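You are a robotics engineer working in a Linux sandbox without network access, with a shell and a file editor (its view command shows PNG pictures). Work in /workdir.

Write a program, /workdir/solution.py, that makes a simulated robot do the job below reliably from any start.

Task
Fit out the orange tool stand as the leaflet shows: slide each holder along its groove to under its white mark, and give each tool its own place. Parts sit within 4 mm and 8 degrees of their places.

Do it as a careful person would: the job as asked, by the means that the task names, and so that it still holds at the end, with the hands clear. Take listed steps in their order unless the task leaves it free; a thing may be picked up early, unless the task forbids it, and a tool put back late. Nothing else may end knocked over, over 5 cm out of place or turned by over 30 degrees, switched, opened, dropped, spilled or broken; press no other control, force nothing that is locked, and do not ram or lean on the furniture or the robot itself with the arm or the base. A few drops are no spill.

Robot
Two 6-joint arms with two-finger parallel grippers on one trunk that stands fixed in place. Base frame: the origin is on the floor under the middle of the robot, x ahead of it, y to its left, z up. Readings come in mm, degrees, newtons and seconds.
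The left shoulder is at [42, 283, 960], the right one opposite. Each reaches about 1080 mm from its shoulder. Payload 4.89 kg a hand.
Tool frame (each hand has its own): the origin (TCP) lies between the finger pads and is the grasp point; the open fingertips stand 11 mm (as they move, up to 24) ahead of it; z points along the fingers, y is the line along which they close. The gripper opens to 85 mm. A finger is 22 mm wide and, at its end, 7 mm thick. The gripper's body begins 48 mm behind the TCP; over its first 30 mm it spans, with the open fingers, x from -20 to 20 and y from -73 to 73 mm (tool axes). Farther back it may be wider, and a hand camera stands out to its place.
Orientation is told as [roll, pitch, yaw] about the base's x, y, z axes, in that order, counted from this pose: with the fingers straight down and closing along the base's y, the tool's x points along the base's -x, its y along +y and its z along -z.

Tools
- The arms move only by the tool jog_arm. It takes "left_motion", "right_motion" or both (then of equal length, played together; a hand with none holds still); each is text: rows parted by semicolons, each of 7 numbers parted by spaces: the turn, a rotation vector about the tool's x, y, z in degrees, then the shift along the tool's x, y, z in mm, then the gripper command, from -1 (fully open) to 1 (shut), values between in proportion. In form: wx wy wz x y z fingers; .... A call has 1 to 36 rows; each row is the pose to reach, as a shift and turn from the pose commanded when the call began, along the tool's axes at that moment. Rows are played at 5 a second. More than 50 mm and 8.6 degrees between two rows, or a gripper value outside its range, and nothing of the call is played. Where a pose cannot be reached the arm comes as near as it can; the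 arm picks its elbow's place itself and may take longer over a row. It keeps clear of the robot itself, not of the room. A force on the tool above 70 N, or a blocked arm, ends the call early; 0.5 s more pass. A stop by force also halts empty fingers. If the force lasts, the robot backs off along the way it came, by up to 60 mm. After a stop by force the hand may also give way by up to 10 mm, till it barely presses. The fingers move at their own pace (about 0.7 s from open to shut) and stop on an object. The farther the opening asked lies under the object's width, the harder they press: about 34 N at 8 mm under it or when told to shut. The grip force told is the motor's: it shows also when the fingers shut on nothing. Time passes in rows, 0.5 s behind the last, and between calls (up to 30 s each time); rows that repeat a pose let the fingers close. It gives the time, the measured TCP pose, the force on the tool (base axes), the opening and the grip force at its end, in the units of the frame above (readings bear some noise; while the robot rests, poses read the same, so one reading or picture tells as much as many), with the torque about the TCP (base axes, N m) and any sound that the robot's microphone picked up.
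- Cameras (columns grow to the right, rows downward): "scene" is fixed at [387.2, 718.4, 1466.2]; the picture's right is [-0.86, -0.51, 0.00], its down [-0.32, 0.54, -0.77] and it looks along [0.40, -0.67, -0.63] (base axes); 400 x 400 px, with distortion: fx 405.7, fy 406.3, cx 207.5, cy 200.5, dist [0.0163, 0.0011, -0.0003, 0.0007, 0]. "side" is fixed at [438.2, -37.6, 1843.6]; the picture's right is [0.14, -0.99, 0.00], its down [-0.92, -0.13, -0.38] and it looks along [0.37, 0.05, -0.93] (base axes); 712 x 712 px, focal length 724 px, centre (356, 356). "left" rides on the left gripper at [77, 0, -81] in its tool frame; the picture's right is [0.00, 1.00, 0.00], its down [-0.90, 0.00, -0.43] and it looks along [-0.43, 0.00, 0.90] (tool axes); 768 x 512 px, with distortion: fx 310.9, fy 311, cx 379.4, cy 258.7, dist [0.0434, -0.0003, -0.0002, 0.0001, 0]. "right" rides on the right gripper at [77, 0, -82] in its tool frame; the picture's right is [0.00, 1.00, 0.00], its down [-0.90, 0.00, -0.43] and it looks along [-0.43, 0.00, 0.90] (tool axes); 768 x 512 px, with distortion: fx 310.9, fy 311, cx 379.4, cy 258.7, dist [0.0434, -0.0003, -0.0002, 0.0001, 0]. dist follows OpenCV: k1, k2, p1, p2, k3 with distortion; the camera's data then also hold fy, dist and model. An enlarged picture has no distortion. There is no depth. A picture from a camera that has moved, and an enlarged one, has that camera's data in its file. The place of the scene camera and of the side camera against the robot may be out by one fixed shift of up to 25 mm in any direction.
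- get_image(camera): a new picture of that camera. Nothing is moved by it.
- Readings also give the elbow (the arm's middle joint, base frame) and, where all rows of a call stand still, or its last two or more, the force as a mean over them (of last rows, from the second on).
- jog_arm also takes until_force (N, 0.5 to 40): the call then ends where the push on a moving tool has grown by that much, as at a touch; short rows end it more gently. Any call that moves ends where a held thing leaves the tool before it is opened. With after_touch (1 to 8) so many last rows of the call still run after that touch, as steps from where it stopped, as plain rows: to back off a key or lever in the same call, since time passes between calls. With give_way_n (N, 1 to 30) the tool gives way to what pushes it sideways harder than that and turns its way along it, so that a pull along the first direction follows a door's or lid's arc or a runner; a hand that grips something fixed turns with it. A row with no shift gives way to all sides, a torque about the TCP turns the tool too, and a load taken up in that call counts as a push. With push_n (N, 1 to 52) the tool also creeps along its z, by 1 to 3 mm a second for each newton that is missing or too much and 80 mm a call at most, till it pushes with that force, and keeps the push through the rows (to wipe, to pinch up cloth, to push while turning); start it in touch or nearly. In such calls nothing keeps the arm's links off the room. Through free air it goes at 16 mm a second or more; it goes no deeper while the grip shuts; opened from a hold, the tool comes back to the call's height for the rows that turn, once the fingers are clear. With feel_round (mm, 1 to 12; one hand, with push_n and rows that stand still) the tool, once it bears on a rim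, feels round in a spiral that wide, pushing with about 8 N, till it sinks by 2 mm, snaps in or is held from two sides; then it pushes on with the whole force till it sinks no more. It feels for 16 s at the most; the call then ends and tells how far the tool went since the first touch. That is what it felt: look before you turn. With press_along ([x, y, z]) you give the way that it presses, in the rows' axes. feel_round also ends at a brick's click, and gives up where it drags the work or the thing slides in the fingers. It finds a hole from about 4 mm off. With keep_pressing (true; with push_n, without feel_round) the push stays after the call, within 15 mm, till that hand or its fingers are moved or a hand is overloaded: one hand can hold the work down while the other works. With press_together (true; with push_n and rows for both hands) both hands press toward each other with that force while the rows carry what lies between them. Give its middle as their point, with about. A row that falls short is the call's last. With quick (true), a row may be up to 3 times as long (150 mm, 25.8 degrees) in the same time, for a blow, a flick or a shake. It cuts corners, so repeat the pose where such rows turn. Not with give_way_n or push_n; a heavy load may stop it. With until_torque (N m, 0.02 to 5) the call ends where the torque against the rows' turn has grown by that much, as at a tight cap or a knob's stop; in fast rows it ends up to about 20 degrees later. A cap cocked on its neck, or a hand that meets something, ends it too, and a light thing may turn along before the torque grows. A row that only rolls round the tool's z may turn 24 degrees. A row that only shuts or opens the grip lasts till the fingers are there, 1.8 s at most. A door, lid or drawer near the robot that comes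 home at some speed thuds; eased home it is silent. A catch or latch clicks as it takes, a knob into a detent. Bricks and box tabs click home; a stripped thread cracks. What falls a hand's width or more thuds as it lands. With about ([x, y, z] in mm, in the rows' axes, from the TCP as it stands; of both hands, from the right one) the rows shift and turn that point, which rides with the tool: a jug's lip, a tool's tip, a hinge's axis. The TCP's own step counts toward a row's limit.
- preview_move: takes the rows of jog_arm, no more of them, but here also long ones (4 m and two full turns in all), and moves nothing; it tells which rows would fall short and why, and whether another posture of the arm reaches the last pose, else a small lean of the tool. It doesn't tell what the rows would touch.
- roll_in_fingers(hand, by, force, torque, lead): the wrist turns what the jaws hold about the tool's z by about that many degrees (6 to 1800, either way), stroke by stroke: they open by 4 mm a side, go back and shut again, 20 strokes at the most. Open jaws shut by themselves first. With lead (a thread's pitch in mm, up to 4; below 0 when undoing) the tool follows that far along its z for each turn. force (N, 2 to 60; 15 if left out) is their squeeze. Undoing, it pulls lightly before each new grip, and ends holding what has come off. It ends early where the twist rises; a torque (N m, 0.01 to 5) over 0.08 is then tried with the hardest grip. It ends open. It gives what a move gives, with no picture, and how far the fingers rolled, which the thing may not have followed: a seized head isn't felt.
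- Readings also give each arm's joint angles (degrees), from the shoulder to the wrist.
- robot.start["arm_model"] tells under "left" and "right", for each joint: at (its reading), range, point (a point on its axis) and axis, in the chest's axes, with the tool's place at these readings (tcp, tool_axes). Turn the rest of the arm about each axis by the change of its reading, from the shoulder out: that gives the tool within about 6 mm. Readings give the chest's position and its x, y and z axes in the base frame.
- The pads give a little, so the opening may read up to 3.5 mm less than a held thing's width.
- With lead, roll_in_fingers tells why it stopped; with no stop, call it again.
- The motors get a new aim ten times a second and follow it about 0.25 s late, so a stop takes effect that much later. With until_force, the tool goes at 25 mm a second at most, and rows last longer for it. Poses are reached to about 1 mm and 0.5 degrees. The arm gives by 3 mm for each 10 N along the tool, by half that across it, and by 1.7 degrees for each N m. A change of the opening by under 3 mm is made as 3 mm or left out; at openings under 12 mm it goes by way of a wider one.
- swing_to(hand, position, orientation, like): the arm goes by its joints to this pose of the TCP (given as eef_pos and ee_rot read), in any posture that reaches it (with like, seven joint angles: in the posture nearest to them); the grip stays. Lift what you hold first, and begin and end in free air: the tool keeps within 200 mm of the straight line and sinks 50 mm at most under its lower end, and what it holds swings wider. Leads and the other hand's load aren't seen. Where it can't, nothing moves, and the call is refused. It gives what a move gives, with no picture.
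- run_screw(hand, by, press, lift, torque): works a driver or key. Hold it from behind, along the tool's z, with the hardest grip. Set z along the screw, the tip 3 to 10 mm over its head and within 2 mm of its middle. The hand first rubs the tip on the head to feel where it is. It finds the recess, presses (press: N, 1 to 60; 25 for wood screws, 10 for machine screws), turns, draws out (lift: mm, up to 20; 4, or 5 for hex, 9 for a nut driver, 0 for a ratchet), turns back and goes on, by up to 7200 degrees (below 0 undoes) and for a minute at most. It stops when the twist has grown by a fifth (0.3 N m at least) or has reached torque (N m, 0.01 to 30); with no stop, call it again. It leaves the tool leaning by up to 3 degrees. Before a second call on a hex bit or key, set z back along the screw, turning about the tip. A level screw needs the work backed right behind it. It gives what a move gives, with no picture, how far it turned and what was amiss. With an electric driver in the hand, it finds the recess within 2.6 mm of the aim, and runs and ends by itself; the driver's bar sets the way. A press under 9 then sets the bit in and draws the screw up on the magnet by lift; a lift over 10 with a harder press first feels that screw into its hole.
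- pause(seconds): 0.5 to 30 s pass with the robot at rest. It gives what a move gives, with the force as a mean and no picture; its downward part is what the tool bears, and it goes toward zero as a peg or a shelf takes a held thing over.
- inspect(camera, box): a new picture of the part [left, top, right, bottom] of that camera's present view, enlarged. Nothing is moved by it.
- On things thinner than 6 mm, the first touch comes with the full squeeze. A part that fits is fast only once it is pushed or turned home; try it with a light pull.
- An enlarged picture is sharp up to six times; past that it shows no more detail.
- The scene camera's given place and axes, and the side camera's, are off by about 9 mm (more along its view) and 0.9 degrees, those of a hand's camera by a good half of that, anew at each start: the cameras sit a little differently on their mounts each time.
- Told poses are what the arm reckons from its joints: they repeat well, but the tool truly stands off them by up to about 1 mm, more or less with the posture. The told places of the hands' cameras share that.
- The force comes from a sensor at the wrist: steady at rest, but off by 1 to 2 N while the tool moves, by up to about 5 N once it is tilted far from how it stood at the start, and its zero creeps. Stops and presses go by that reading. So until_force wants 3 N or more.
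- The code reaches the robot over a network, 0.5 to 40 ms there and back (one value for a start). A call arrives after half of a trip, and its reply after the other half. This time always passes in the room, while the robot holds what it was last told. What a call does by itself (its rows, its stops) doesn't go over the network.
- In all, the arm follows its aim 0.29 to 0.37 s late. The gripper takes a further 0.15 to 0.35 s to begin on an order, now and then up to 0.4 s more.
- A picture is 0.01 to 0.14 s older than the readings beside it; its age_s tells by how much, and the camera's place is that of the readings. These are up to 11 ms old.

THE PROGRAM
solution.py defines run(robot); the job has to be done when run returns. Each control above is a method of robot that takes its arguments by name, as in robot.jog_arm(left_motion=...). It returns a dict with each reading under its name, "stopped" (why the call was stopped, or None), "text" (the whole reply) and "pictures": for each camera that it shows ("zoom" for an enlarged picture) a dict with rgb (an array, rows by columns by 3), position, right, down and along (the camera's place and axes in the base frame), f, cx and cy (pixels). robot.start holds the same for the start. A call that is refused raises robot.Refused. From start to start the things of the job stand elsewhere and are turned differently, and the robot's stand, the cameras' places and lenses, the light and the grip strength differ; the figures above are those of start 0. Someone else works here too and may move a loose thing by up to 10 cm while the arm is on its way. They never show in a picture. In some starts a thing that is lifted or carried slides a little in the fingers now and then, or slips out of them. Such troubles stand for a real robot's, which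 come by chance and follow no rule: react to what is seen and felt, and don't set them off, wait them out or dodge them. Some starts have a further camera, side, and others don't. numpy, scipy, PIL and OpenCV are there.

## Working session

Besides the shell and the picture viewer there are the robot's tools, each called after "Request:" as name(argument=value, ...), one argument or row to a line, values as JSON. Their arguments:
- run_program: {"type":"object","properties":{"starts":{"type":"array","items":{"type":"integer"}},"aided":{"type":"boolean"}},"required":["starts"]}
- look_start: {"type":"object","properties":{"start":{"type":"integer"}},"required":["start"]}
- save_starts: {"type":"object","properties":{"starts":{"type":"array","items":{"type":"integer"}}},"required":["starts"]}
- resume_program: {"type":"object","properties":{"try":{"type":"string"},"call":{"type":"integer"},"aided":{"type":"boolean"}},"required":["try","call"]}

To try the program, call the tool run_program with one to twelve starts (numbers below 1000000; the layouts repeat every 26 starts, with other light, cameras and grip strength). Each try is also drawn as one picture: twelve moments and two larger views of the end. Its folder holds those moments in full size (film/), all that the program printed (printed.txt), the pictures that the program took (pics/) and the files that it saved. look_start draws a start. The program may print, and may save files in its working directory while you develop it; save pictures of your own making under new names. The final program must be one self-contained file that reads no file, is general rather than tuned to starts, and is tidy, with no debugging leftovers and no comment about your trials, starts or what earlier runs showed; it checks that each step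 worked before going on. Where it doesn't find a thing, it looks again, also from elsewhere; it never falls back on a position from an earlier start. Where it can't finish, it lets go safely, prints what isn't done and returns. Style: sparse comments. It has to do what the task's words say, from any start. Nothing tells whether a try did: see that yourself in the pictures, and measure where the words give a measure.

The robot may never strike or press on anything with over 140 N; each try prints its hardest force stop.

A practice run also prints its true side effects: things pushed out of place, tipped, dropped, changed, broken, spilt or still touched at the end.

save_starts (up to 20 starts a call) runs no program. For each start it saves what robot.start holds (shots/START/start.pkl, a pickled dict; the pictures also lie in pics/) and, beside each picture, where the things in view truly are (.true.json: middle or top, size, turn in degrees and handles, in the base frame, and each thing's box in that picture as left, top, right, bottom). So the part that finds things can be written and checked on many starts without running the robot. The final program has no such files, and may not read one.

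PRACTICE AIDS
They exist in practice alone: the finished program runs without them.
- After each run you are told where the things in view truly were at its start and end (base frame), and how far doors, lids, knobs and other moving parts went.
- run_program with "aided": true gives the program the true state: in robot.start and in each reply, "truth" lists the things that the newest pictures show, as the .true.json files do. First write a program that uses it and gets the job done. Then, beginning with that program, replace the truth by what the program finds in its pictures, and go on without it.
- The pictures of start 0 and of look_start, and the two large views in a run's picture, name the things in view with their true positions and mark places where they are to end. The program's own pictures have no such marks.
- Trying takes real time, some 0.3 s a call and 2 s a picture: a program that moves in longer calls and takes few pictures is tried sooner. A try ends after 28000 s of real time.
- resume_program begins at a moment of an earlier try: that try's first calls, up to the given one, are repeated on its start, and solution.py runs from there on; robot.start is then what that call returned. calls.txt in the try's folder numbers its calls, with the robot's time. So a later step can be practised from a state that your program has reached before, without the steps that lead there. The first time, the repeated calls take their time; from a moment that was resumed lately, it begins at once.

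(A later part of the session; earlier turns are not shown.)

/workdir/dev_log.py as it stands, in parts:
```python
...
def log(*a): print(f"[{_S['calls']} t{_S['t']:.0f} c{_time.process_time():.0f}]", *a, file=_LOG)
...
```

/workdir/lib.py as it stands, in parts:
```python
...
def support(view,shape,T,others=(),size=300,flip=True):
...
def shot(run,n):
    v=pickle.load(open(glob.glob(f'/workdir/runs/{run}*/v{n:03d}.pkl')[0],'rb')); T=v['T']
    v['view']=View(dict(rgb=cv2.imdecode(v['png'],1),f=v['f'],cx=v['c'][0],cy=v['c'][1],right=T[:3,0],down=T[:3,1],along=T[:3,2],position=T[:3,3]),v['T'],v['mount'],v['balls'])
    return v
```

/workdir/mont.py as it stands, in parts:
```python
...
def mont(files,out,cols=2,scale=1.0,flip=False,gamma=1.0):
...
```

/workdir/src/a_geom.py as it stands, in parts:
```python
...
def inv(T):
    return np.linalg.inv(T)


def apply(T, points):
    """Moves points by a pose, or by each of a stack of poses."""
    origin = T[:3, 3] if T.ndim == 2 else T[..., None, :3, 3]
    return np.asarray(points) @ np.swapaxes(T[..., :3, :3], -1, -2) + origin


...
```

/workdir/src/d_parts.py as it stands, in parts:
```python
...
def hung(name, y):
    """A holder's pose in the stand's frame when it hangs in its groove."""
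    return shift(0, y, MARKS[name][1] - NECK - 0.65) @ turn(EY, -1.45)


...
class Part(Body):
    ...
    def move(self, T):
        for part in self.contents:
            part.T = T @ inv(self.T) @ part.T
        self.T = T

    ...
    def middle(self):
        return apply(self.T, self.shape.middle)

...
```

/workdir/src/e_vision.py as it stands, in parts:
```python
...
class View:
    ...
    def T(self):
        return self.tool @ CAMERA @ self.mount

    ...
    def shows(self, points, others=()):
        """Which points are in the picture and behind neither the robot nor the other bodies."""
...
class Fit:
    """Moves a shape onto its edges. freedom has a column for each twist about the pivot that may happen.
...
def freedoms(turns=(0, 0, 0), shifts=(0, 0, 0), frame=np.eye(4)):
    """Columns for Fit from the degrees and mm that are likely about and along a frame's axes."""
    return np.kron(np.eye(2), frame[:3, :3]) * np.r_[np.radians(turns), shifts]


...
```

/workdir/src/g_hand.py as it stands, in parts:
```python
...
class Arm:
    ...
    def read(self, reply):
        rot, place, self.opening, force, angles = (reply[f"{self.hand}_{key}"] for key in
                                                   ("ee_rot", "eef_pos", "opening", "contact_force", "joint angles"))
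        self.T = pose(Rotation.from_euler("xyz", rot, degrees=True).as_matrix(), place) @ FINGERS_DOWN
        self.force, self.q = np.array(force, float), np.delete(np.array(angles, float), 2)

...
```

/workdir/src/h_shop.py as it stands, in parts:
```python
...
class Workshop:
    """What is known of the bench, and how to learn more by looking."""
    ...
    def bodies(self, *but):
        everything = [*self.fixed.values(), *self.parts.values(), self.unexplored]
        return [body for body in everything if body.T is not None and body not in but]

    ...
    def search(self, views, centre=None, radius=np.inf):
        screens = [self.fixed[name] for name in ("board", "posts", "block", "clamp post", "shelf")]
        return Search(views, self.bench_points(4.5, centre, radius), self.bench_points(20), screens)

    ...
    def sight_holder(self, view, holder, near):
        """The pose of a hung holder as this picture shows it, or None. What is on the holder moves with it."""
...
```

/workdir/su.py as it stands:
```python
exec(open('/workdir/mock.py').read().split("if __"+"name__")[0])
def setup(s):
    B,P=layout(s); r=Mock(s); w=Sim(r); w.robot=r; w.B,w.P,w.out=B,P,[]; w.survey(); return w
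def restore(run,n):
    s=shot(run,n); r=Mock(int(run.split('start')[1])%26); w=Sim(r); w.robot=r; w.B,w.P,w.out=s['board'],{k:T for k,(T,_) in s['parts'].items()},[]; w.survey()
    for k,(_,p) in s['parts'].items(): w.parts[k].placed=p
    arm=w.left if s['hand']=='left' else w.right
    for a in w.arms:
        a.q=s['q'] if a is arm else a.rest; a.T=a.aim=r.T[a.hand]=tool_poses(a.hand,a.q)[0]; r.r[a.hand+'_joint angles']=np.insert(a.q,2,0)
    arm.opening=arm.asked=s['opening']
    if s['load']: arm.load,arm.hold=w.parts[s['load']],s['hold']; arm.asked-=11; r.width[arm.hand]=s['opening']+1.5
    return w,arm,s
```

View /workdir/runs/025_start9/film.png

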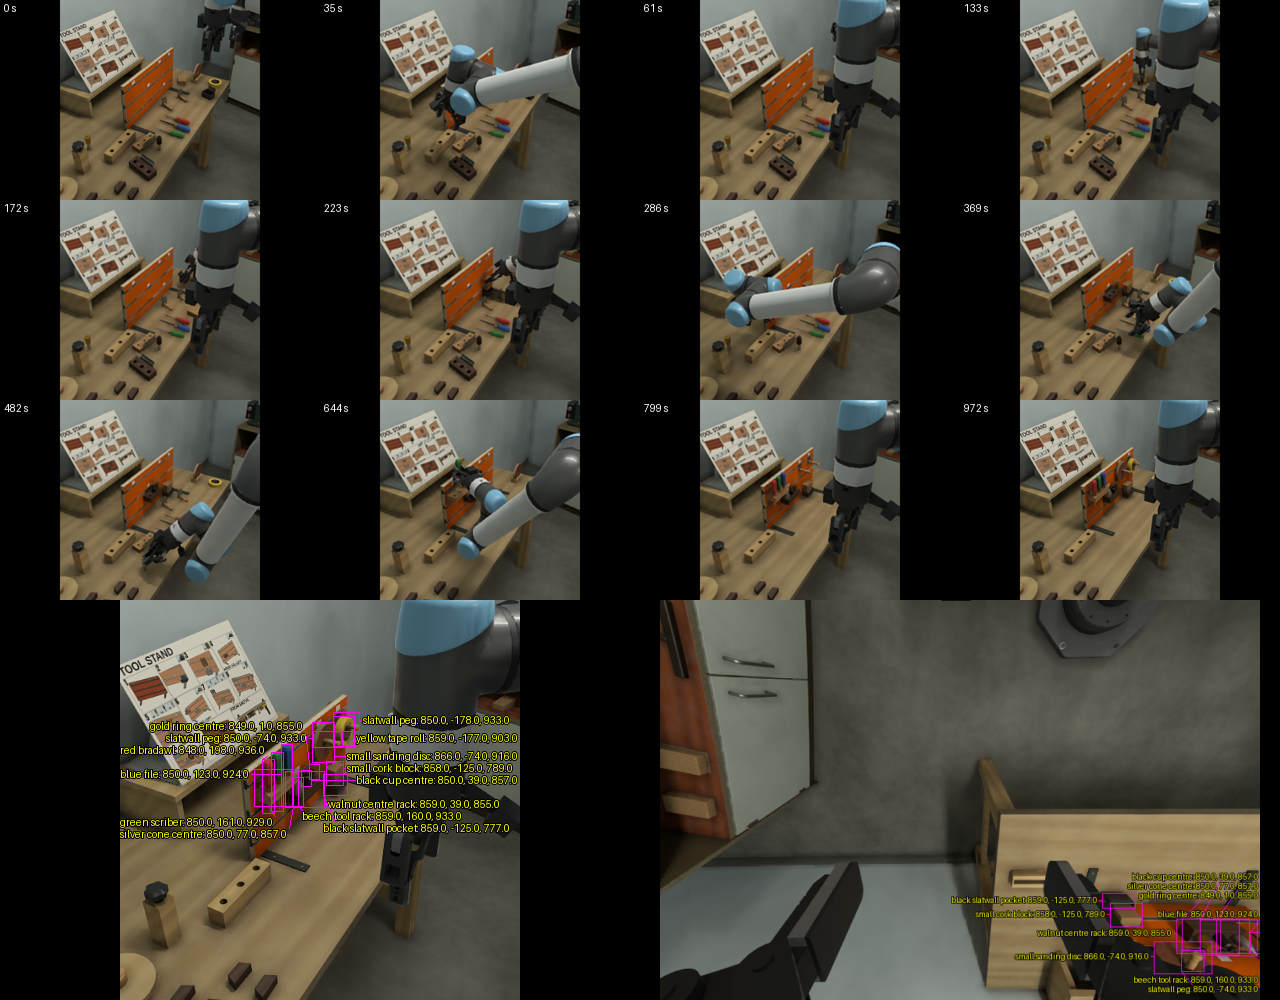

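```bash
cd /workdir && grep -n "holder walnut\|check walnut\|let_go\|DO " runs/025_start9/log.txt | head -70 | cut -c1-170; cat lg.sh; cat t28.py; sed -n 1,80p lib.py
```

```text
44:[35 t84 c43] DO pocket
59:[52 t150 c50]   let_go cork block [-225.2   -34.36   15.95]
86:[73 t191 c52]   let_go pocket [  -2.06 -125.83   15.05]
91:[77 t195 c52] DO cork block
108:[95 t230 c53]   let_go cork block [ -23.99 -124.69   51.08]
113:[99 t234 c54] DO walnut rack
139:[121 t287 c57]   let_go walnut rack [ -2.34 211.13  92.17]
142:[125 t292 c57]   holder walnut rack 175.7 1 0.73 best 0.73/163
143:[125 t292 c57]  check walnut rack [ -0.   175.69  -0.  ] [175.69   0.  ] 0.73/163
150:[135 t317 c58]   holder walnut rack 0.3 1 0.86 best 0.86/181
151:[135 t317 c58]  check walnut rack [-0.    0.29 -0.  ] [0.29 0.  ] 0.86/181
152:[135 t317 c67] DO gold centre
165:[146 t349 c70]   holder walnut rack 0.3 1 0.70 best 0.70/218
169:[151 t358 c70]   let_go gold centre [-27.87  -2.91  78.97]
172:[155 t362 c70]   holder walnut rack 0.4 1 0.78 best 0.78/191
174:[155 t362 c70] DO black centre
187:[169 t394 c72]   holder walnut rack 0.6 1 0.76 best 0.76/58
191:[174 t403 c72]   let_go black centre [-27.79  35.51  79.83]
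194:[178 t407 c72]   holder walnut rack 0.5 1 0.80 best 0.80/182
196:[178 t407 c72] DO silver centre
211:[194 t464 c92]   let_go silver centre [-195.82  394.09    0.8 ]
225:[207 t490 c95]   holder walnut rack -0.6 1 0.72 best 0.72/161
229:[212 t499 c95]   let_go silver centre [-27.79  72.49  78.19]
232:[216 t506 c95]   holder walnut rack 0.5 1 0.70 best 0.70/177
234:[216 t506 c96] DO beech rack
260:[236 t549 c99]   let_go beech rack [ -2.95 197.5  170.74]
272:[249 t574 c102] DO blue tool
290:[266 t610 c104]   let_go blue tool [-28.28 122.66 190.77]
295:[270 t615 c104] DO green tool
313:[288 t652 c105]   let_go green tool [-27.27 161.48 190.66]
318:[292 t657 c106] DO red tool
335:[310 t695 c107]   let_go red tool [-27.49 198.32 191.36]
340:[314 t699 c107] DO inner peg
366:[334 t745 c109]   let_go inner peg [ -5.76 -73.58 170.07]
371:[338 t750 c109] DO outer peg
397:[357 t787 c111]   let_go outer peg [  -4.07 -177.98  169.51]
402:[361 t792 c111] DO tape
420:[378 t830 c114]   let_go tape [ -18.41 -177.82  164.08]
425:[381 t833 c114] DO disc
442:[398 t869 c118]   let_go disc [-43.5  -74.05 175.71]
454:[410 t892 c120] DO pocket
459:[412 t898 c120] DO cork block
464:[413 t898 c121] DO walnut rack
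467:[415 t902 c121]   holder walnut rack 14.9 14 0.60 best 0.83/145
468:[415 t902 c121]  check walnut rack [-0.   14.91 -0.  ] [14.91  0.  ] 0.49/173
473:[416 t902 c122]   holder walnut rack 14.1 1 0.83 best 0.83/148
474:[416 t902 c122]  check walnut rack [-0.   14.13 -0.  ] [14.13  0.  ] 0.83/148
479:[417 t902 c122]   holder walnut rack 18.0 1 0.77 best 0.77/155
480:[417 t902 c122]  check walnut rack [-0.   18.05 -0.  ] [18.05  0.  ] 0.77/155
485:[418 t902 c123]   holder walnut rack 20.5 1 0.79 best 0.79/153
486:[418 t902 c123]  check walnut rack [-0.  20.5 -0. ] [20.5  0. ] 0.79/153
491:[419 t902 c123]   holder walnut rack 21.9 1 0.82 best 0.82/149
492:[419 t902 c123]  check walnut rack [-0.   21.95 -0.  ] [21.95  0.  ] 0.82/149
494:[419 t902 c123] DO walnut rack
497:[420 t902 c124]   holder walnut rack 21.4 1 0.83 best 0.83/145
498:[420 t902 c124]  check walnut rack [-0.   21.41 -0.  ] [21.41  0.  ] 0.83/145
503:[421 t902 c124]   holder walnut rack 22.8 1 0.80 best 0.80/150
504:[421 t902 c124]  check walnut rack [-0.   22.84 -0.  ] [22.84  0.  ] 0.80/150
509:[422 t902 c125]   holder walnut rack 20.8 1 0.79 best 0.79/153
510:[422 t902 c125]  check walnut rack [-0.   20.77 -0.  ] [20.77  0.  ] 0.79/153
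515:[423 t902 c125]   holder walnut rack 24.3 1 0.77 best 0.77/158
516:[423 t902 c125]  check walnut rack [-0.   24.32 -0.  ] [24.32  0.  ] 0.77/158
521:[424 t902 c126]   holder walnut rack 21.2 1 0.80 best 0.80/157
522:[424 t902 c126]  check walnut rack [-0.   21.21 -0.  ] [21.21  0.  ] 0.80/157
524:[424 t902 c126] DO walnut rack
527:[425 t902 c126]   holder walnut rack 21.8 1 0.83 best 0.83/147
528:[425 t902 c126]  check walnut rack [-0.   21.77 -0.  ] [21.77  0.  ] 0.83/147
533:[426 t902 c127]   holder walnut rack 23.4 1 0.83 best 0.83/148
534:[426 t902 c127]  check walnut rack [-0.   23.36 -0.  ] [23.36  0.  ] 0.83/148
539:[427 t902 c128]   holder walnut rack 17.6 14 0.62 best 0.80/149
#!/bin/bash
# lg.sh run from to [exclude]
awk -v a=$2 -v b=$3 '{n=substr($1,2)+0; if($1~/^\[/ && n>=a && n<=b) print}' runs/$1/log.txt | grep -v "${4:-zzzz}" | grep -v "   ! take\|   ! confirm\|jog . 6 F.*None" | sed 's/| t:.*//; s/stopped in row \([0-9]*\) ([a-z ]*): the force.*/stop \1/; s/stopped in row \([0-9]*\) ([a-z ]*)/stop \1/; s/ t[0-9]* c[0-9]*\]//; s/  */ /g; s/\[ /[/g' | cut -c1-140
exec(open('/workdir/lib.py').read())
run,name=sys.argv[1:3]; ims=[]
for i in map(int,sys.argv[3:]):
    s=shot(run,i); v=s['view']; n=shot(run,i+1); sh=SHAPES['peg' if 'peg' in name else name]
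    hold=n['hold'] if n['load']==name and s['load']==name else None
    T=s['T']@hold if hold is not None else s['parts'][name][0]
    ims.append(support(v,sh,T,size=380))
    if s['load']==name: ims.append(support(v,sh,s['T']@s['hold'],size=380))
mont([cv2.copyMakeBorder(i,0,380-i.shape[0],0,380-i.shape[1],0) for i in ims],'/tmp/m.png',4)
import glob,json,sys,time,os
for _f in sorted(glob.glob('/workdir/src/[a-k]_*.py')): exec(compile(open(_f).read(),_f,'exec'))
from mont import mont
MODELS=models(); SHAPES={k:m.shape for k,m in MODELS.items()}
np.set_printoptions(precision=2,suppress=True,linewidth=200)
def picture(f):
    j=json.load(open(f[:-4]+'.json')); j['rgb']=cv2.imread(f)[...,::-1]; return j
def overlay(view,shape,T,others=(),crop=True,size=500,flip=True):
    im=(255*(view.rgb[...,::-1]/255.)**0.7).astype(np.uint8).copy()
    i=shape.visible(apply(inv(T),view.T[:3,3])); P=apply(T,shape.points[i]); P=P[view.shows(P,others)]
    px=view.project(P)
    lo=np.maximum(px.min(0)-15,0).astype(int) if crop and len(px) else np.zeros(2,int); hi=np.minimum(px.max(0)+15,view.size).astype(int) if crop and len(px) else view.size
    s=size/max(hi-lo); im=cv2.resize(im[lo[1]:hi[1],lo[0]:hi[0]],None,fx=s,fy=s,interpolation=cv2.INTER_CUBIC)
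    for p in (px-lo+0.5)*s-0.5: cv2.circle(im,(int(p[0]*16),int(p[1]*16)),14,(0,255,0),-1,cv2.LINE_AA,4)
    return im[::-1,::-1].copy() if flip else im
def six(T): return np.r_[np.degrees(rotvec(T)),T[:3,3]]
import pickle,tr
def survey(run):
    d=pickle.load(open(glob.glob(f'/workdir/runs/{run}/survey.pkl')[0],'rb')); M=d['mounts']; V=[]
    for v in d['views']:
        T=v['told']; V.append(View(dict(rgb=cv2.imdecode(v['png'],1),f=v['f'],cx=v['c'][0],cy=v['c'][1],right=T[:3,0],down=T[:3,1],along=T[:3,2],position=T[:3,3]),T@inv(CAMERA),M[v['hand']],v['balls']))
    return V,M,d['board']
def truth(s):
    d={}
    for k in (s%26,s%26+26,s%26+52,s%26+78):
        for t in tr.truth(k):
            if not any(o['name']==t['name'] and np.abs(np.subtract(o['centre'],t['centre'])).max()<4 for o in d.values()): d[(t['name'],tuple(t['centre']))]=t
    if s%26==5: d['x']=dict(name='silver cone centre',centre=[963,269,780],yaw=-88)
    return list(d.values())
def true_stand(s):
    t=[t for t in truth(s) if 'disc' in t['name']][0]; c=t['centre']; return shift(c[0],c[1],740)@turn(EZ,t['yaw']+90)@shift(95,365,0)
STARTS=range(26)
NAMES={'beech tool rack':'beech rack','walnut centre rack':'walnut rack','slatwall peg':'peg','black slatwall pocket':'pocket','red bradawl':'red tool','green scriber':'green tool','blue file':'blue tool','silver cone centre':'silver centre','black cup centre':'black centre','gold ring centre':'gold centre','small sanding disc':'disc','yellow tape roll':'tape','small cork block':'cork block'}
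def true_poses(s,dz=0):
    out=[]
    for t in truth(s):
        n=NAMES.get(t['name'])
        if not n: continue
        R=turn(EZ,t['yaw']+90)
        if n=='peg': R=R@turn(EY,-5.4)
        if 'tool' in n: R=R@turn(EY,-90)@turn(EZ,90)
        if n=='cork block': R=R@turn(EZ,-90)@turn(EX,90)@turn(EZ,90)
        if n=='disc': R=R@turn(EY,-90)
        out.append((n,shift(np.array(t['centre'])+[0,0,dz])@R@shift(-SHAPES[n].middle)))
    return out
def support(view,shape,T,others=(),size=300,flip=True):
    im=(255*(view.rgb[...,::-1]/255.)**0.7).astype(np.uint8).copy()
    m=Match(view,shape,T,others,1.25)
    if len(m.index)<2: return np.zeros((size,size,3),np.uint8)
    c=m.pull(apply(T,m.points),0.5)[2]; px=m.pixels
    lo=np.maximum(px.min(0)-15,0).astype(int); hi=np.minimum(px.max(0)+15,view.size).astype(int)
    s=size/max(hi-lo); im=cv2.resize(im[lo[1]:hi[1],lo[0]:hi[0]],None,fx=s,fy=s,interpolation=cv2.INTER_CUBIC)
    for p,k in zip((px-lo+0.5)*s-0.5,c): cv2.circle(im,(int(p[0]*16),int(p[1]*16)),20,(0,int(255*min(1,1.5*k)),int(255*min(1,2-2*k))),-1,cv2.LINE_AA,4)
    if flip: im=im[::-1,::-1].copy()
    cv2.putText(im,f'{m.weight@c/m.weight.sum():.2f} {m.weight.sum():.0f}',(3,14),0,0.5,(255,255,0),1)
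    return im
def topview(bodies,B,balls=None,scale=0.62,label=''):
    W,H=int(1100*scale),int(560*scale); im=np.full((H,W,3),255,np.uint8)
    px=lambda P: np.int32(np.c_[(600-P[:,1])*scale,(260-P[:,0])*scale])
    for b in bodies:
        for so in b.shape.solids:
            P=apply(inv(B)@b.T,so.corners); cv2.polylines(im,[cv2.convexHull(px(P))],True,(0,0,200) if isinstance(b,Part) else (90,90,90),1,cv2.LINE_AA)
        if isinstance(b,Part): cv2.putText(im,b.name[:3],tuple(map(int,px(apply(inv(B)@b.T,b.shape.middle)[None])[0])),0,0.35,(200,0,0),1)
    if balls is not None:
        P=apply(inv(B),balls[:,:3])
        for p,r in zip(px(P),balls[:,3]): cv2.circle(im,tuple(map(int,p)),int(r*scale),(0,160,0),1)
    cv2.putText(im,label,(3,14),0,0.5,(0,0,0),1)
    return im
def shot(run,n):
    v=pickle.load(open(glob.glob(f'/workdir/runs/{run}*/v{n:03d}.pkl')[0],'rb')); T=v['T']
    v['view']=View(dict(rgb=cv2.imdecode(v['png'],1),f=v['f'],cx=v['c'][0],cy=v['c'][1],right=T[:3,0],down=T[:3,1],along=T[:3,2],position=T[:3,3]),v['T'],v['mount'],v['balls'])
    return v
```

```bash
cd /workdir && ./lg.sh 025_start9 410 418; cat > t35.py <<'E'
exec(open('/workdir/su.py').read())
run='025_start9'
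import re
ns=[int(re.search(r'look (\d+)',l).group(1)) for l in open(f'runs/{run}/log.txt') if 'look' in l and l.startswith('[415 ')]
print(ns)
w,arm,s=restore(run,ns[0]); v=s['view']; h=w.parts['walnut rack']
ims=[]
for y in (35,39,50):
    h.move(w.board.T@hung('walnut rack',y))
    ims.append(support(v,h.shape,h.T,w.bodies(h),size=600))
im=v.rgb[::-1,::-1,::-1]
ims.append(cv2.resize(im,None,fx=600/im.shape[1],fy=600/im.shape[1]))
mont([cv2.copyMakeBorder(i,0,600-i.shape[0],0,600-i.shape[1],0) for i in ims],'/tmp/m.png',2)
E
python3 t35.py
```

```text
[410 look 80 r
[410 board [-0.32 -0.6 0.57] 0.62/412
[410 holder inner peg 1.0 1 0.77 best 0.77/69
[410 check disc [0.65 0.75 -0.12] [1. 0.49] 0.80/150
[410 DO pocket
[412 look 81 r
[412 board [-0.7 0.04 0.77] 0.63/222
[412 holder pocket 0.1 1 0.67 best 0.67/101
[412 check pocket [-0. 0.09 0. ] [0.09 0. ] 0.67/101
[412 DO cork block
[413 look 82 r
[413 board [-0.73 0.03 0.72] 0.66/221
[413 holder pocket 0.1 1 0.68 best 0.68/103
[413 check cork block [3.14 0.42 0.55] [3.22 1.52] 0.84/102
[413 DO walnut rack
[415 look 83 r
[415 board [-0.39 -0.44 0.62] 0.59/416
[415 holder walnut rack 14.9 14 0.60 best 0.83/145
[415 check walnut rack [-0. 14.91 -0. ] [14.91 0. ] 0.49/173
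[415 push walnut rack [0.01 -14.91 -0. ]
[415 pushed [0. 0. 0.]
[416 look 84 r
[416 board [-0.42 -0.36 0.74] 0.63/418
[416 holder walnut rack 14.1 1 0.83 best 0.83/148
[416 check walnut rack [-0. 14.13 -0. ] [14.13 0. ] 0.83/148
[416 push walnut rack [0.01 -14.13 -0. ]
[416 pushed [0. 0. 0.]
[417 look 85 r
[417 board [-0.42 -0.34 0.71] 0.63/419
[417 holder walnut rack 18.0 1 0.77 best 0.77/155
[417 check walnut rack [-0. 18.05 -0. ] [18.05 0. ] 0.77/155
[417 push walnut rack [0.02 -18.05 -0. ]
[417 pushed [0. 0. 0.]
[418 look 86 r
[418 board [-0.44 -0.35 0.73] 0.63/419
[418 holder walnut rack 20.5 1 0.79 best 0.79/153
[418 check walnut rack [-0. 20.5 -0. ] [20.5 0. ] 0.79/153
[418 push walnut rack [0.02 -20.5 -0. ]
[418 pushed [0. 0. 0.]
[83]
```

View /tmp/m.png

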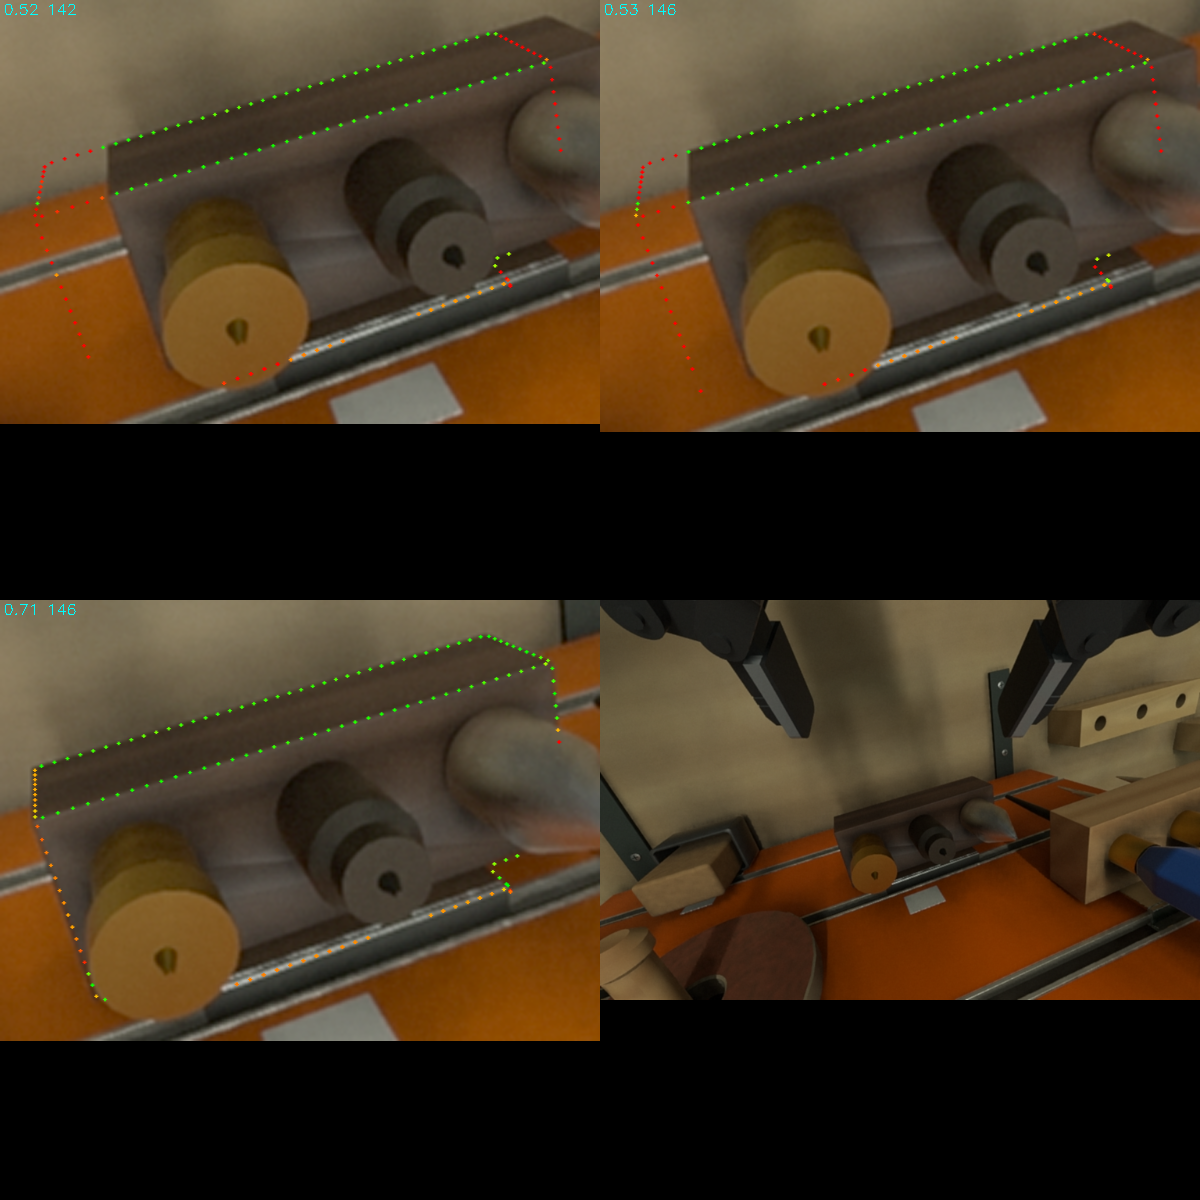

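```bash
cd /workdir && cat > t35.py <<'E'
exec(open('/workdir/su.py').read())
run='025_start9'
ims=[]
for n in (83,84,85,86,87,90,95,100,105,108,112,115):
    s=shot(run,n); v=s['view']; im=v.rgb[::-1,::-1,::-1]
    H,W=im.shape[:2]
    c=(255*(im[int(.38*H):int(.85*H),int(.33*W):int(.8*W)]/255.)**0.7).astype(np.uint8)
    c=cv2.resize(c,(420,280)); cv2.putText(c,str(n),(3,14),0,0.5,(255,255,0),1); ims.append(c)
mont(ims,'/tmp/m.png',3)
E
python3 t35.py; grep -n "holder walnut" runs/025_start9/log.txt | tail -12; ./lg.sh 025_start9 203 217
```

```text
593:[436 t902 c132]   holder walnut rack 30.9 1 0.78 best 0.78/154
599:[437 t902 c133]   holder walnut rack 31.5 1 0.80 best 0.80/148
605:[438 t902 c134]   holder walnut rack 31.1 1 0.81 best 0.81/149
611:[439 t902 c134]   holder walnut rack 26.4 1 0.72 best 0.72/163
617:[440 t902 c134]   holder walnut rack 27.4 1 0.81 best 0.81/145
623:[441 t902 c135]   holder walnut rack 30.6 1 0.77 best 0.77/154
629:[442 t902 c136]   holder walnut rack 27.4 1 0.78 best 0.78/158
635:[443 t902 c136]   holder walnut rack 26.0 1 0.80 best 0.80/148
641:[444 t902 c137]   holder walnut rack 28.5 1 0.81 best 0.81/152
647:[445 t902 c137]   holder walnut rack 27.9 1 0.80 best 0.80/149
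652:[446 t902 c137]   holder walnut rack 29.2 1 0.81 best 0.81/144
657:[447 t902 c137]   holder walnut rack 29.2 1 0.78 best 0.78/155
[205 grasped left 23.9 [-0.4 -0.4 -2.1]
[205 held 23.9 [-0.4 -0.4 -2.1]
[205 bring
[206 at z [0.52 -0.5 -0.69] x [-0.48 0.5 -0.72]
[207 look 44 l
[207 hold [-0.47 -0.15 0.73 0.16 -0.25 -0.87] 38 0.69 best 0.70/88
[207 board [-0.55 0.67 0.54] 0.71/506
[207 holder walnut rack -0.6 1 0.72 best 0.72/161
[210 jog l 3 F [-1.7 2.1 -1.3] op 23.9 None
[211 jog l 5 F [-1. 2.2 -1.4] op 23.9 None
[212 jog l 3 F [-1.4 2.5 0.6] op 23.9 stop 6
[212 let_go silver centre [-27.79 72.49 78.19]
[216 look 45 l
[216 board [-0.52 -0.02 0.42] 0.76/565
[216 holder walnut rack 0.5 1 0.70 best 0.70/177
[216 check silver centre [0.83 -0.79 0.03] [1.15 0.66] 0.61/50
[216 DO beech rack
[216 take beech rack left cost 4.0 w 44.0 z [0.05 0.25 -0.97] x [0.2 0.94 0.26]
```

View /tmp/m.png

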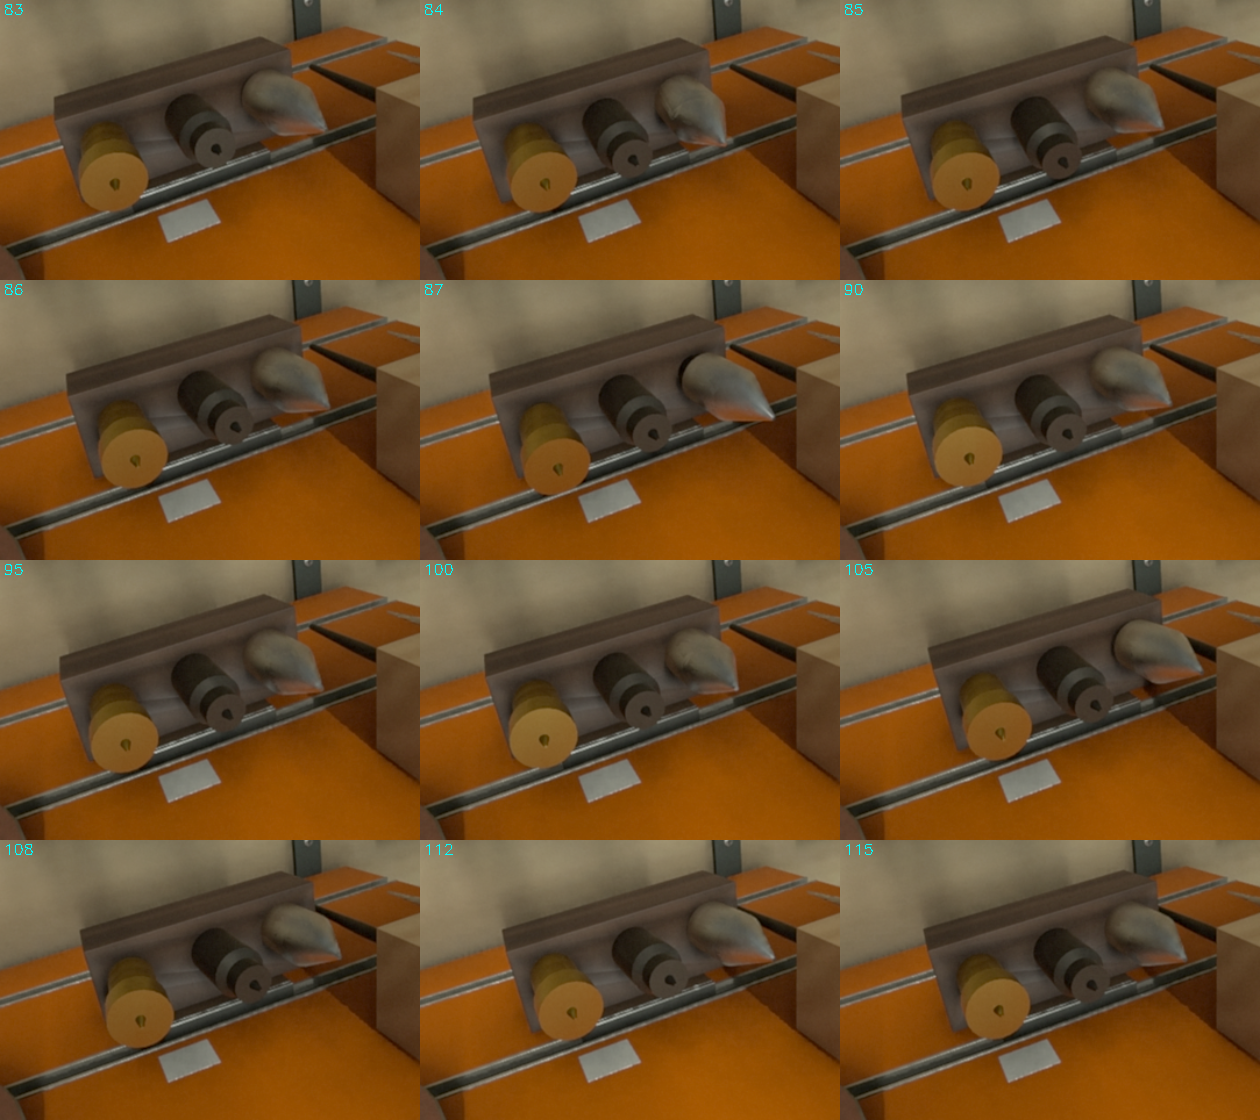

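```bash
cd /workdir && cat > t36.py <<'E'
exec(open('/workdir/su.py').read())
import re
run=sys.argv[1]; 
times={int(m.group(2)):m.group(1) for l in open(f'runs/{run}/log.txt') for m in [re.search(r' t(\d+) .*look (\d+)',l)] if m}
w=None; ims=[]
for n in range(int(sys.argv[2]),int(sys.argv[3])+1):
    s=shot(run,n); v=s['view']
    if w is None: w,_,_=restore(run,n)
    for k,(T,p) in s['parts'].items(): w.parts[k].T,w.parts[k].placed=T,p
    for b in w.fixed.values(): b.T=s['board']
    h=w.parts['walnut rack']
    if not h.placed or not v.shows(h.middle[None]).all(): continue
    T=Workshop.sight_holder(w,v,h,h.middle) if True else None
    if T is None: print(n,times[n],None); continue
    out=[]
    for c in h.contents:
        st=w.step_of[c]
        f=Fit([v],c.shape,T@st.place,freedoms((3,3,0),(1,1,0.7)),w.bodies(c),pivot=np.array([0,0,40.]))
        L=inv(T)@f.T; out.append(f'{c.name[:3]} {np.degrees(L[:2,2]).round(1)} z{(apply(L,(0,0,40))[2]-27.7):.1f} a{f.agreement:.2f}/{f.seen:.0f}')
    print(n,times[n],round((inv(w.board.T)@h.T)[1,3]-35,1),*out)
E
sed -i 's/T=Workshop.sight_holder(w,v,h,h.middle) if True else None/w.sight_board=lambda v,near: Workshop.sight_board(w,v,near); T=Workshop.sight_holder(w,v,h,h.middle)/' t36.py; python3 t36.py 025_start9 28 86
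```

```text
32 292 175.7
33 317 0.3
35 349 0.3
36 362 0.4 gol [1.  0.7] z0.4 a0.83/86
38 394 0.6 gol [1.  0.4] z0.6 a0.67/53
39 407 0.5 gol [0.6 0.8] z1.2 a0.77/81 bla [ 0.2 -0.2] z0.6 a0.74/77
40 427 None
41 438 None
42 458 3.7 gol [ 1.7 -0.3] z0.3 a0.68/82 bla [ 2.1 -0.6] z0.4 a0.69/90
44 490 -0.6 gol [-0.2  0.1] z0.4 a0.69/91 bla [ 0.4 -0.1] z0.5 a0.76/83
45 506 0.5 gol [-0.1  0.3] z0.6 a0.72/87 bla [1.2 0.2] z-0.2 a0.69/84 sil [ 1.1 -1.1] z-0.2 a0.64/50
52 574 -0.0 gol [0.4 0.8] z0.7 a0.71/91 bla [ 0.4 -0.1] z0.5 a0.72/95 sil [ 2.7 -1.4] z0.1 a0.58/26
55 615 0.1 gol [-0.  -0.2] z0.4 a0.78/92 bla [ 1.3 -0.4] z0.3 a0.75/78 sil [-1.   0.4] z0.6 a0.83/58
58 657 0.2 gol [ 0.  -0.6] z0.3 a0.82/75 bla [ 0.3 -1.7] z0.2 a0.75/69 sil [-0.9  1. ] z0.8 a0.82/58
61 699 0.9 gol [ 0.3 -1. ] z0.0 a0.83/69 bla [ 1.5 -0.7] z0.1 a0.74/67 sil [-0.6  1. ] z0.7 a0.86/59
65 739 0.3 gol [ 0.6 -0.4] z0.4 a0.79/74 bla [-0. -0.] z0.0 a0.00/0 sil [-0. -0.] z0.0 a0.00/0
66 739 0.2 gol [ 0.5 -0.5] z0.4 a0.81/74 bla [ 0. -0.] z0.0 a0.00/0 sil [ 0. -0.] z0.0 a0.00/0
67 750 0.3 gol [-0.3 -0.3] z1.0 a0.80/87 bla [-0.  -0.2] z-0.0 a0.73/95 sil [3.5 3.1] z0.3 a0.72/65
73 792 31.3 gol [-0.4 -0.8] z0.9 a0.73/102 bla [ 3.6 -2.8] z0.7 a0.38/18 sil [ 0. -0.] z-0.0 a0.00/0
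75 819 24.0 gol [-1.6 -0.1] z1.3 a0.74/90 bla [1.1 1.3] z0.6 a0.78/51 sil [0. 0.] z0.0 a0.00/0
77 846 4.1 gol [-0.9  1.3] z1.2 a0.68/86 bla [ 0.3 -1.3] z-0.7 a0.60/37 sil [6.8 0.4] z0.7 a0.52/26
78 861 16.0 gol [-1.9  0.9] z0.8 a0.80/51 bla [-0.  0.] z-0.0 a0.00/0 sil [-0.  0.] z-0.0 a0.00/0
79 874 22.5 gol [ 1.5 -0.5] z0.7 a0.80/64 bla [ 0.9 -1.2] z-0.2 a0.68/79 sil [0.2 4.4] z1.1 a0.76/50
80 892 22.0 gol [-2.   1.6] z0.8 a0.80/95 bla [-0.6  0.4] z1.6 a0.66/90 sil [ 0.2 -0.6] z0.3 a0.80/13
83 902 14.9 gol [ 0.1 -0.4] z0.9 a0.87/84 bla [6.9 3.6] z0.1 a0.56/85 sil [0.6 5.3] z1.4 a0.71/57
84 902 14.1 gol [0.9 4.3] z1.4 a0.85/85 bla [ 0.5 -1.3] z0.4 a0.83/84 sil [ 5.5 -3.5] z0.8 a0.73/53
85 902 18.0 gol [ 1.5 -0.1] z1.2 a0.86/84 bla [ 4.2 -2.1] z0.5 a0.84/85 sil [0.2 0.9] z0.4 a0.69/54
86 902 20.5 gol [0.2 0.3] z1.2 a0.87/84 bla [-1.   2.1] z0.2 a0.80/84 sil [1.3 0.5] z0.6 a0.67/55
```

```bash
cd /workdir && ls runs/025_start20 | grep -c pkl; python3 t36.py 025_start20 36 104 ; echo; ls runs/025_start25 | grep -c pkl;  python3 t36.py 025_start25 30 90 2>&1 | tail -32
```

```text
108
39 373 175.6
40 398 0.6
41 412 0.5
42 426 0.5
43 440 0.6 gol [0.6 0.6] z0.5 a0.86/87
45 470 0.9 gol [0.4 1.4] z0.5 a0.78/47
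46 484 0.7 gol [0.4 0.5] z1.1 a0.80/80 bla [ 0.3 -0.1] z0.5 a0.81/77
48 507 0.3 gol [-0.  -0.1] z0.5 a0.79/83 bla [0.5 0.1] z0.4 a0.77/81
49 523 0.8 gol [-0.3  0.4] z0.5 a0.76/86 bla [1.2 0.3] z-0.3 a0.75/83 sil [-2.1 -1.6] z-0.1 a0.62/48
56 589 0.0 gol [-0.7 -0.7] z0.5 a0.75/100 bla [ 0.  -0.6] z0.2 a0.78/93 sil [ 1.4 -2.2] z0.2 a0.65/50
59 632 0.5 gol [ 0. -0.] z-0.0 a0.00/0 bla [ 0.6 -0.1] z0.3 a0.67/87 sil [-1.6  2.1] z-0.0 a0.75/47
61 658 1.7 gol [-0.3  0. ] z0.5 a0.80/89 bla [-0.3 -1. ] z0.1 a0.82/72 sil [-0.  0.] z0.0 a0.00/0
62 672 0.4 gol [-0.6  0.6] z0.5 a0.80/90 bla [0.7 0.5] z0.2 a0.78/88 sil [-0.8 -1.9] z-0.3 a0.57/38
73 775 1.4 gol [0.2 0.9] z0.5 a0.76/89 bla [0.9 0.4] z0.1 a0.80/90 sil [ 1.  -2.3] z-0.1 a0.62/24
74 788 0.6 gol [-0.3  0.4] z0.4 a0.83/90 bla [0.1 0.2] z0.2 a0.77/93 sil [ 1.3 -3.3] z-0.0 a0.67/36
75 797 0.6 gol [2.5 0.5] z-0.2 a0.71/96 bla [ 5. -0.] z0.1 a0.70/98 sil [2.  1.4] z0.3 a0.74/39
80 839 0.5 gol [0.1 0.3] z0.4 a0.80/98 bla [1.9 1.1] z-0.3 a0.73/98 sil [1.7 2.1] z0.3 a0.70/67
84 877 1.1 gol [ 0.2 -1.6] z0.5 a0.82/98 bla [ 0.8 -0.1] z-0.1 a0.31/11 sil [ 0. -0.] z0.0 a0.00/0
85 877 1.0 gol [ 0.1 -1.4] z0.6 a0.82/98 bla [0.4 0.1] z-0.1 a0.35/11 sil [-0.  0.] z-0.0 a0.00/0
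86 883 0.2 gol [ 0.6 -0.8] z0.7 a0.85/101 bla [0.3 0.1] z0.0 a0.71/93 sil [0.2 0.5] z0.3 a0.73/24
91 956 1.0 gol [ 0.5 -1.6] z0.8 a0.79/79 bla [0.6 0.6] z-0.1 a0.74/78 sil [ 1.7 -0.1] z0.1 a0.54/12
92 971 0.8 gol [-0.1 -0.2] z0.5 a0.83/63 bla [ 0.4 -0.1] z-0.1 a0.75/88 sil [-1.7 -0.2] z-0.1 a0.72/31
93 987 0.4 gol [1.7 1. ] z0.4 a0.78/87 bla [2.7 2.6] z0.5 a0.75/91 sil [0.2 0.1] z1.0 a0.77/28
96 998 0.4 gol [-0.1 -0.1] z1.1 a0.92/85 bla [ 0.2 -0. ] z0.2 a0.87/83 sil [0.9 1.1] z0.3 a0.84/50
97 998 0.4 gol [-0.1 -0.2] z1.1 a0.91/85 bla [ 0.2 -0. ] z0.3 a0.87/83 sil [1.2 1.3] z0.1 a0.78/50
98 998 0.4 gol [-0.1 -0.1] z1.1 a0.91/85 bla [0.2 0.1] z0.2 a0.86/83 sil [1.  1.2] z0.2 a0.83/50
99 998 0.4 gol [-0.1 -0.1] z1.1 a0.91/85 bla [0.2 0. ] z0.2 a0.87/83 sil [0.9 1. ] z0.3 a0.85/50
100 1001 -0.2 gol [0.1 0.5] z1.1 a0.83/101 bla [ 0.3 -0.2] z0.1 a0.78/93 sil [ 1.7 -1. ] z0.1 a0.75/49
101 1001 -0.2 gol [0.1 0.5] z1.1 a0.82/101 bla [ 0.2 -0.2] z0.1 a0.78/93 sil [ 1.4 -1.3] z0.1 a0.73/48
102 1001 -0.2 gol [0.  0.5] z1.1 a0.82/101 bla [ 0.2 -0.2] z0.1 a0.75/93 sil [ 1.7 -1.2] z0.1 a0.73/48
103 1001 -0.2 gol [0.  0.5] z1.1 a0.83/101 bla [ 0.3 -0.2] z0.1 a0.78/93 sil [ 0.8 -0.6] z0.1 a0.72/48
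104 1005 0.6 gol [-0.3 -0.5] z0.6 a0.85/81 bla [ 0.7 -0.5] z-0.1 a0.77/88 sil [0.7 1.2] z0.1 a0.78/56

102
36 344 -1.2
42 464 -1.3
43 478 -1.2 gol [1.2 0.8] z0.4 a0.73/87
45 503 -1.1 gol [0.7 1.3] z0.9 a0.67/52
46 517 -1.1 gol [0.4 0.7] z1.5 a0.76/80 bla [0.8 0.1] z0.4 a0.64/78
48 541 -0.8 gol [-0.2  0.3] z0.5 a0.65/91 bla [0.2 0.2] z0.3 a0.71/82
49 558 -0.8 gol [-0.   0.3] z0.9 a0.69/81 bla [0.6 0.1] z0.1 a0.72/92 sil [ 2.4 -0.7] z0.1 a0.66/49
53 618 -1.3 gol [ 0.6 -0. ] z0.6 a0.70/50 bla [-1.3 -2. ] z-0.1 a0.61/33 sil [ 1.  -1.9] z0.3 a0.60/15
54 622 -1.4 gol [-0.9  0.2] z0.8 a0.72/92 bla [0.9 1.2] z0.4 a0.69/82 sil [0.5 0.7] z0.5 a0.59/16
60 680 None
61 695 -0.7 gol [ 3.5 -0.2] z0.4 a0.70/41 bla [3.9 0. ] z0.3 a0.66/48 sil [-0.  -0.8] z-0.1 a0.78/50
75 861 -1.0 gol [ 1.  -0.4] z1.1 a0.67/78 bla [ 1.  -0.1] z0.4 a0.69/91 sil [-0.2 -0.3] z0.4 a0.60/60
81 904 0.4 gol [ 1.  -1.4] z0.6 a0.76/102 bla [0.9 0.1] z-0.5 a0.58/81 sil [ 0.7 -0.4] z-0.0 a0.50/7
86 974 -0.3 gol [ 0.5 -2.1] z1.0 a0.67/79 bla [0.4 1.3] z-0.1 a0.65/77 sil [2.6 0.2] z0.3 a0.45/10
87 987 -1.4 gol [ 0.4 -1.5] z0.6 a0.79/52 bla [1.1 1.5] z0.1 a0.62/50 sil [0.6 2.1] z0.3 a0.63/39
88 1002 -1.3 gol [-0.4  0.2] z0.4 a0.74/96 bla [1.3 0.6] z0.0 a0.71/95 sil [-1.3 -1.1] z1.2 a0.70/66
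```

```bash
cd /workdir && for r in runs/01[3-9]_* runs/02*; do if [ -f $r/log.txt ]; then echo "$r: $(grep 'holder walnut' $r/log.txt | awk '{print $7}' | tr '\n' ' ')"; fi; done | cut -c1-250; ./lg.sh 025_start9 314 362 "jog\|board"
```

```text
runs/013_start0: 
runs/014_start0: 
runs/014_start2: 
runs/014_start3: 
runs/014_start4: 
runs/014_start6: 
runs/014_start8: 
runs/015_start0: 175.8 0.4 0.3 0.4 0.7 0.2 -0.1 0.6 0.2 0.2 0.2 0.2 
runs/015_start2: 174.6 0.3 0.3 0.3 0.8 0.2 0.3 0.3 0.2 0.2 0.2 0.2 
runs/015_start3: 176.1 1.0 1.0 1.1 1.2 1.2 0.7 1.2 1.0 0.9 1.0 1.0 
runs/015_start4: 174.0 0.5 0.5 0.5 0.7 0.7 -0.1 0.7 0.5 0.5 0.5 0.5 
runs/017_start1: 
runs/017_start5: 
runs/017_start9: 
runs/018_start13: 
runs/018_start17: 
runs/018_start21: 
runs/018_start25: 
runs/018_start5: 
runs/022_start13: 173.9 0.0 -0.1 -0.6 -0.1 -0.6 -0.8 -0.3 
runs/022_start25: 
runs/023_start13: 174.4 -0.6 -0.8 -0.6 -0.6 -0.7 -1.8 -0.4 -0.7 -0.7 -0.7 -0.7 
runs/023_start18: -0.7 -0.4 -0.4 -0.2 -0.2 -0.3 -0.1 -0.5 -0.5 -0.5 -0.5 
runs/023_start25: 
runs/024_start13: 
runs/025_start20: 175.6 0.6 0.5 0.6 0.8 0.7 0.3 0.8 0.4 0.4 0.4 0.4 
runs/025_start25: -1.2 -1.3 -1.2 -1.0 -1.1 -0.9 -0.8 -1.1 -1.1 -1.1 -1.1 
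runs/025_start9: 175.7 0.3 0.3 0.4 0.6 0.5 -0.6 0.5 14.9 14.1 18.0 20.5 21.9 21.4 22.8 20.8 24.3 21.2 21.8 23.4 17.6 18.2 17.4 17.7 20.7 19.6 26.6 28.5 28.1 30.9 31.5 31.1 26.4 27.4 30.6 27.4 26.0 28.5 27.9 29.2 29.2 
[314 look 61 l
[314 holder beech rack 1.3 1 0.80 best 0.80/167
[314 check red tool [1.07 -1.27 1.65] [2.34 0.82] 0.71/115
[314 DO inner peg
[314 take inner peg right cost 5.0 w 13 z [0.32 -0.14 -0.94] x [-0.86 0.36 -0.35]
[317 look 62 r
[317 find inner peg 0.76
[317 confirm inner peg [-0.04 -0.17 -0.17 0.56 -0.27 0.8 ] 0.78
[324 grasped right 12.7 [0.6 0.9 -0.4]
[324 held 12.7 [0.6 0.9 -0.4]
[324 bring
[325 at z [0.21 -0. -0.98] x [-0.98 0. -0.21]
[326 look 63 r
[326 hold [0.55 0.88 -0.83 -0.77 0.36 -0.44] 2 0.78 best 0.78/106
[328 look 64 r
[328 hold [0.76 -0.07 0.19 -0.12 0.09 0.12] 2 0.80 best 0.80/101
[331 feel [0.2 52.3 0.1] 11 s [1.6 0. 0.5]
[332 look 65 r
[332 hold [-1.08 1.57 0.19 0.18 -0.19 -0.44] 2 0.79 best 0.80/79
[332 true True [-2.27 47.14 1.44] [1.45 5.37 0.11]
[333 look 66 r
[333 hold [-0.62 0.08 0.16 0.01 -0.21 0. ] 2 0.81 best 0.81/79
[334 let_go inner peg [-5.76 -73.58 170.07]
[338 look 67 r
[338 holder inner peg 0.9 1 0.81 best 0.81/162
[338 check inner peg [-0. 0.86 -0. ] [0.86 0. ] 0.81/162
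[338 DO outer peg
[338 take outer peg right cost 4.8 w 13 z [0.33 -0.11 -0.94] x [-0.89 0.31 -0.35]
[340 look 68 r
[340 find inner peg 0.78
[340 confirm outer peg [-0.02 -0.17 -0.1 1.33 -0.67 -0.23] 0.72
[347 grasped right 12.7 [0.1 0.5 -4.2]
[347 held 12.7 [0.1 0.5 -4.2]
[347 bring
[348 at z [0.21 0. -0.98] x [-0.98 0.01 -0.21]
[349 look 69 r
[349 hold [2.46 15.48 -0.85 -5.94 0.96 -2.75] 38 0.22 best 0.82/105
[351 look 70 r
[351 hold [0.96 0.26 -0.67 0.23 0.3 -0.18] 2 0.80 best 0.80/91
[354 feel [-0.7 60.2 0.3] 13 s [0.3 0.6 -0.2]
[355 look 71 r
[355 hold [0.14 0.64 -0.24 0.14 -0.05 0.13] 2 0.81 best 0.81/72
[355 true True [-1.87 56.42 0.75] [-0. 3.7 -0.05]
[356 look 72 r
[356 hold [0.23 0.06 0.04 0.04 -0. -0.07] 2 0.81 best 0.81/71
[357 let_go outer peg [-4.07 -177.98 169.51]
[361 look 73 r
[361 holder outer peg 0.4 1 0.77 best 0.77/159
[361 check outer peg [-0. 0.4 -0. ] [0.4 0. ] 0.77/159
[361 DO tape
[361 take tape right cost 2.3 w 76 z [0.22 0.14 -0.97] x [0.8 0.54 0.26]
```

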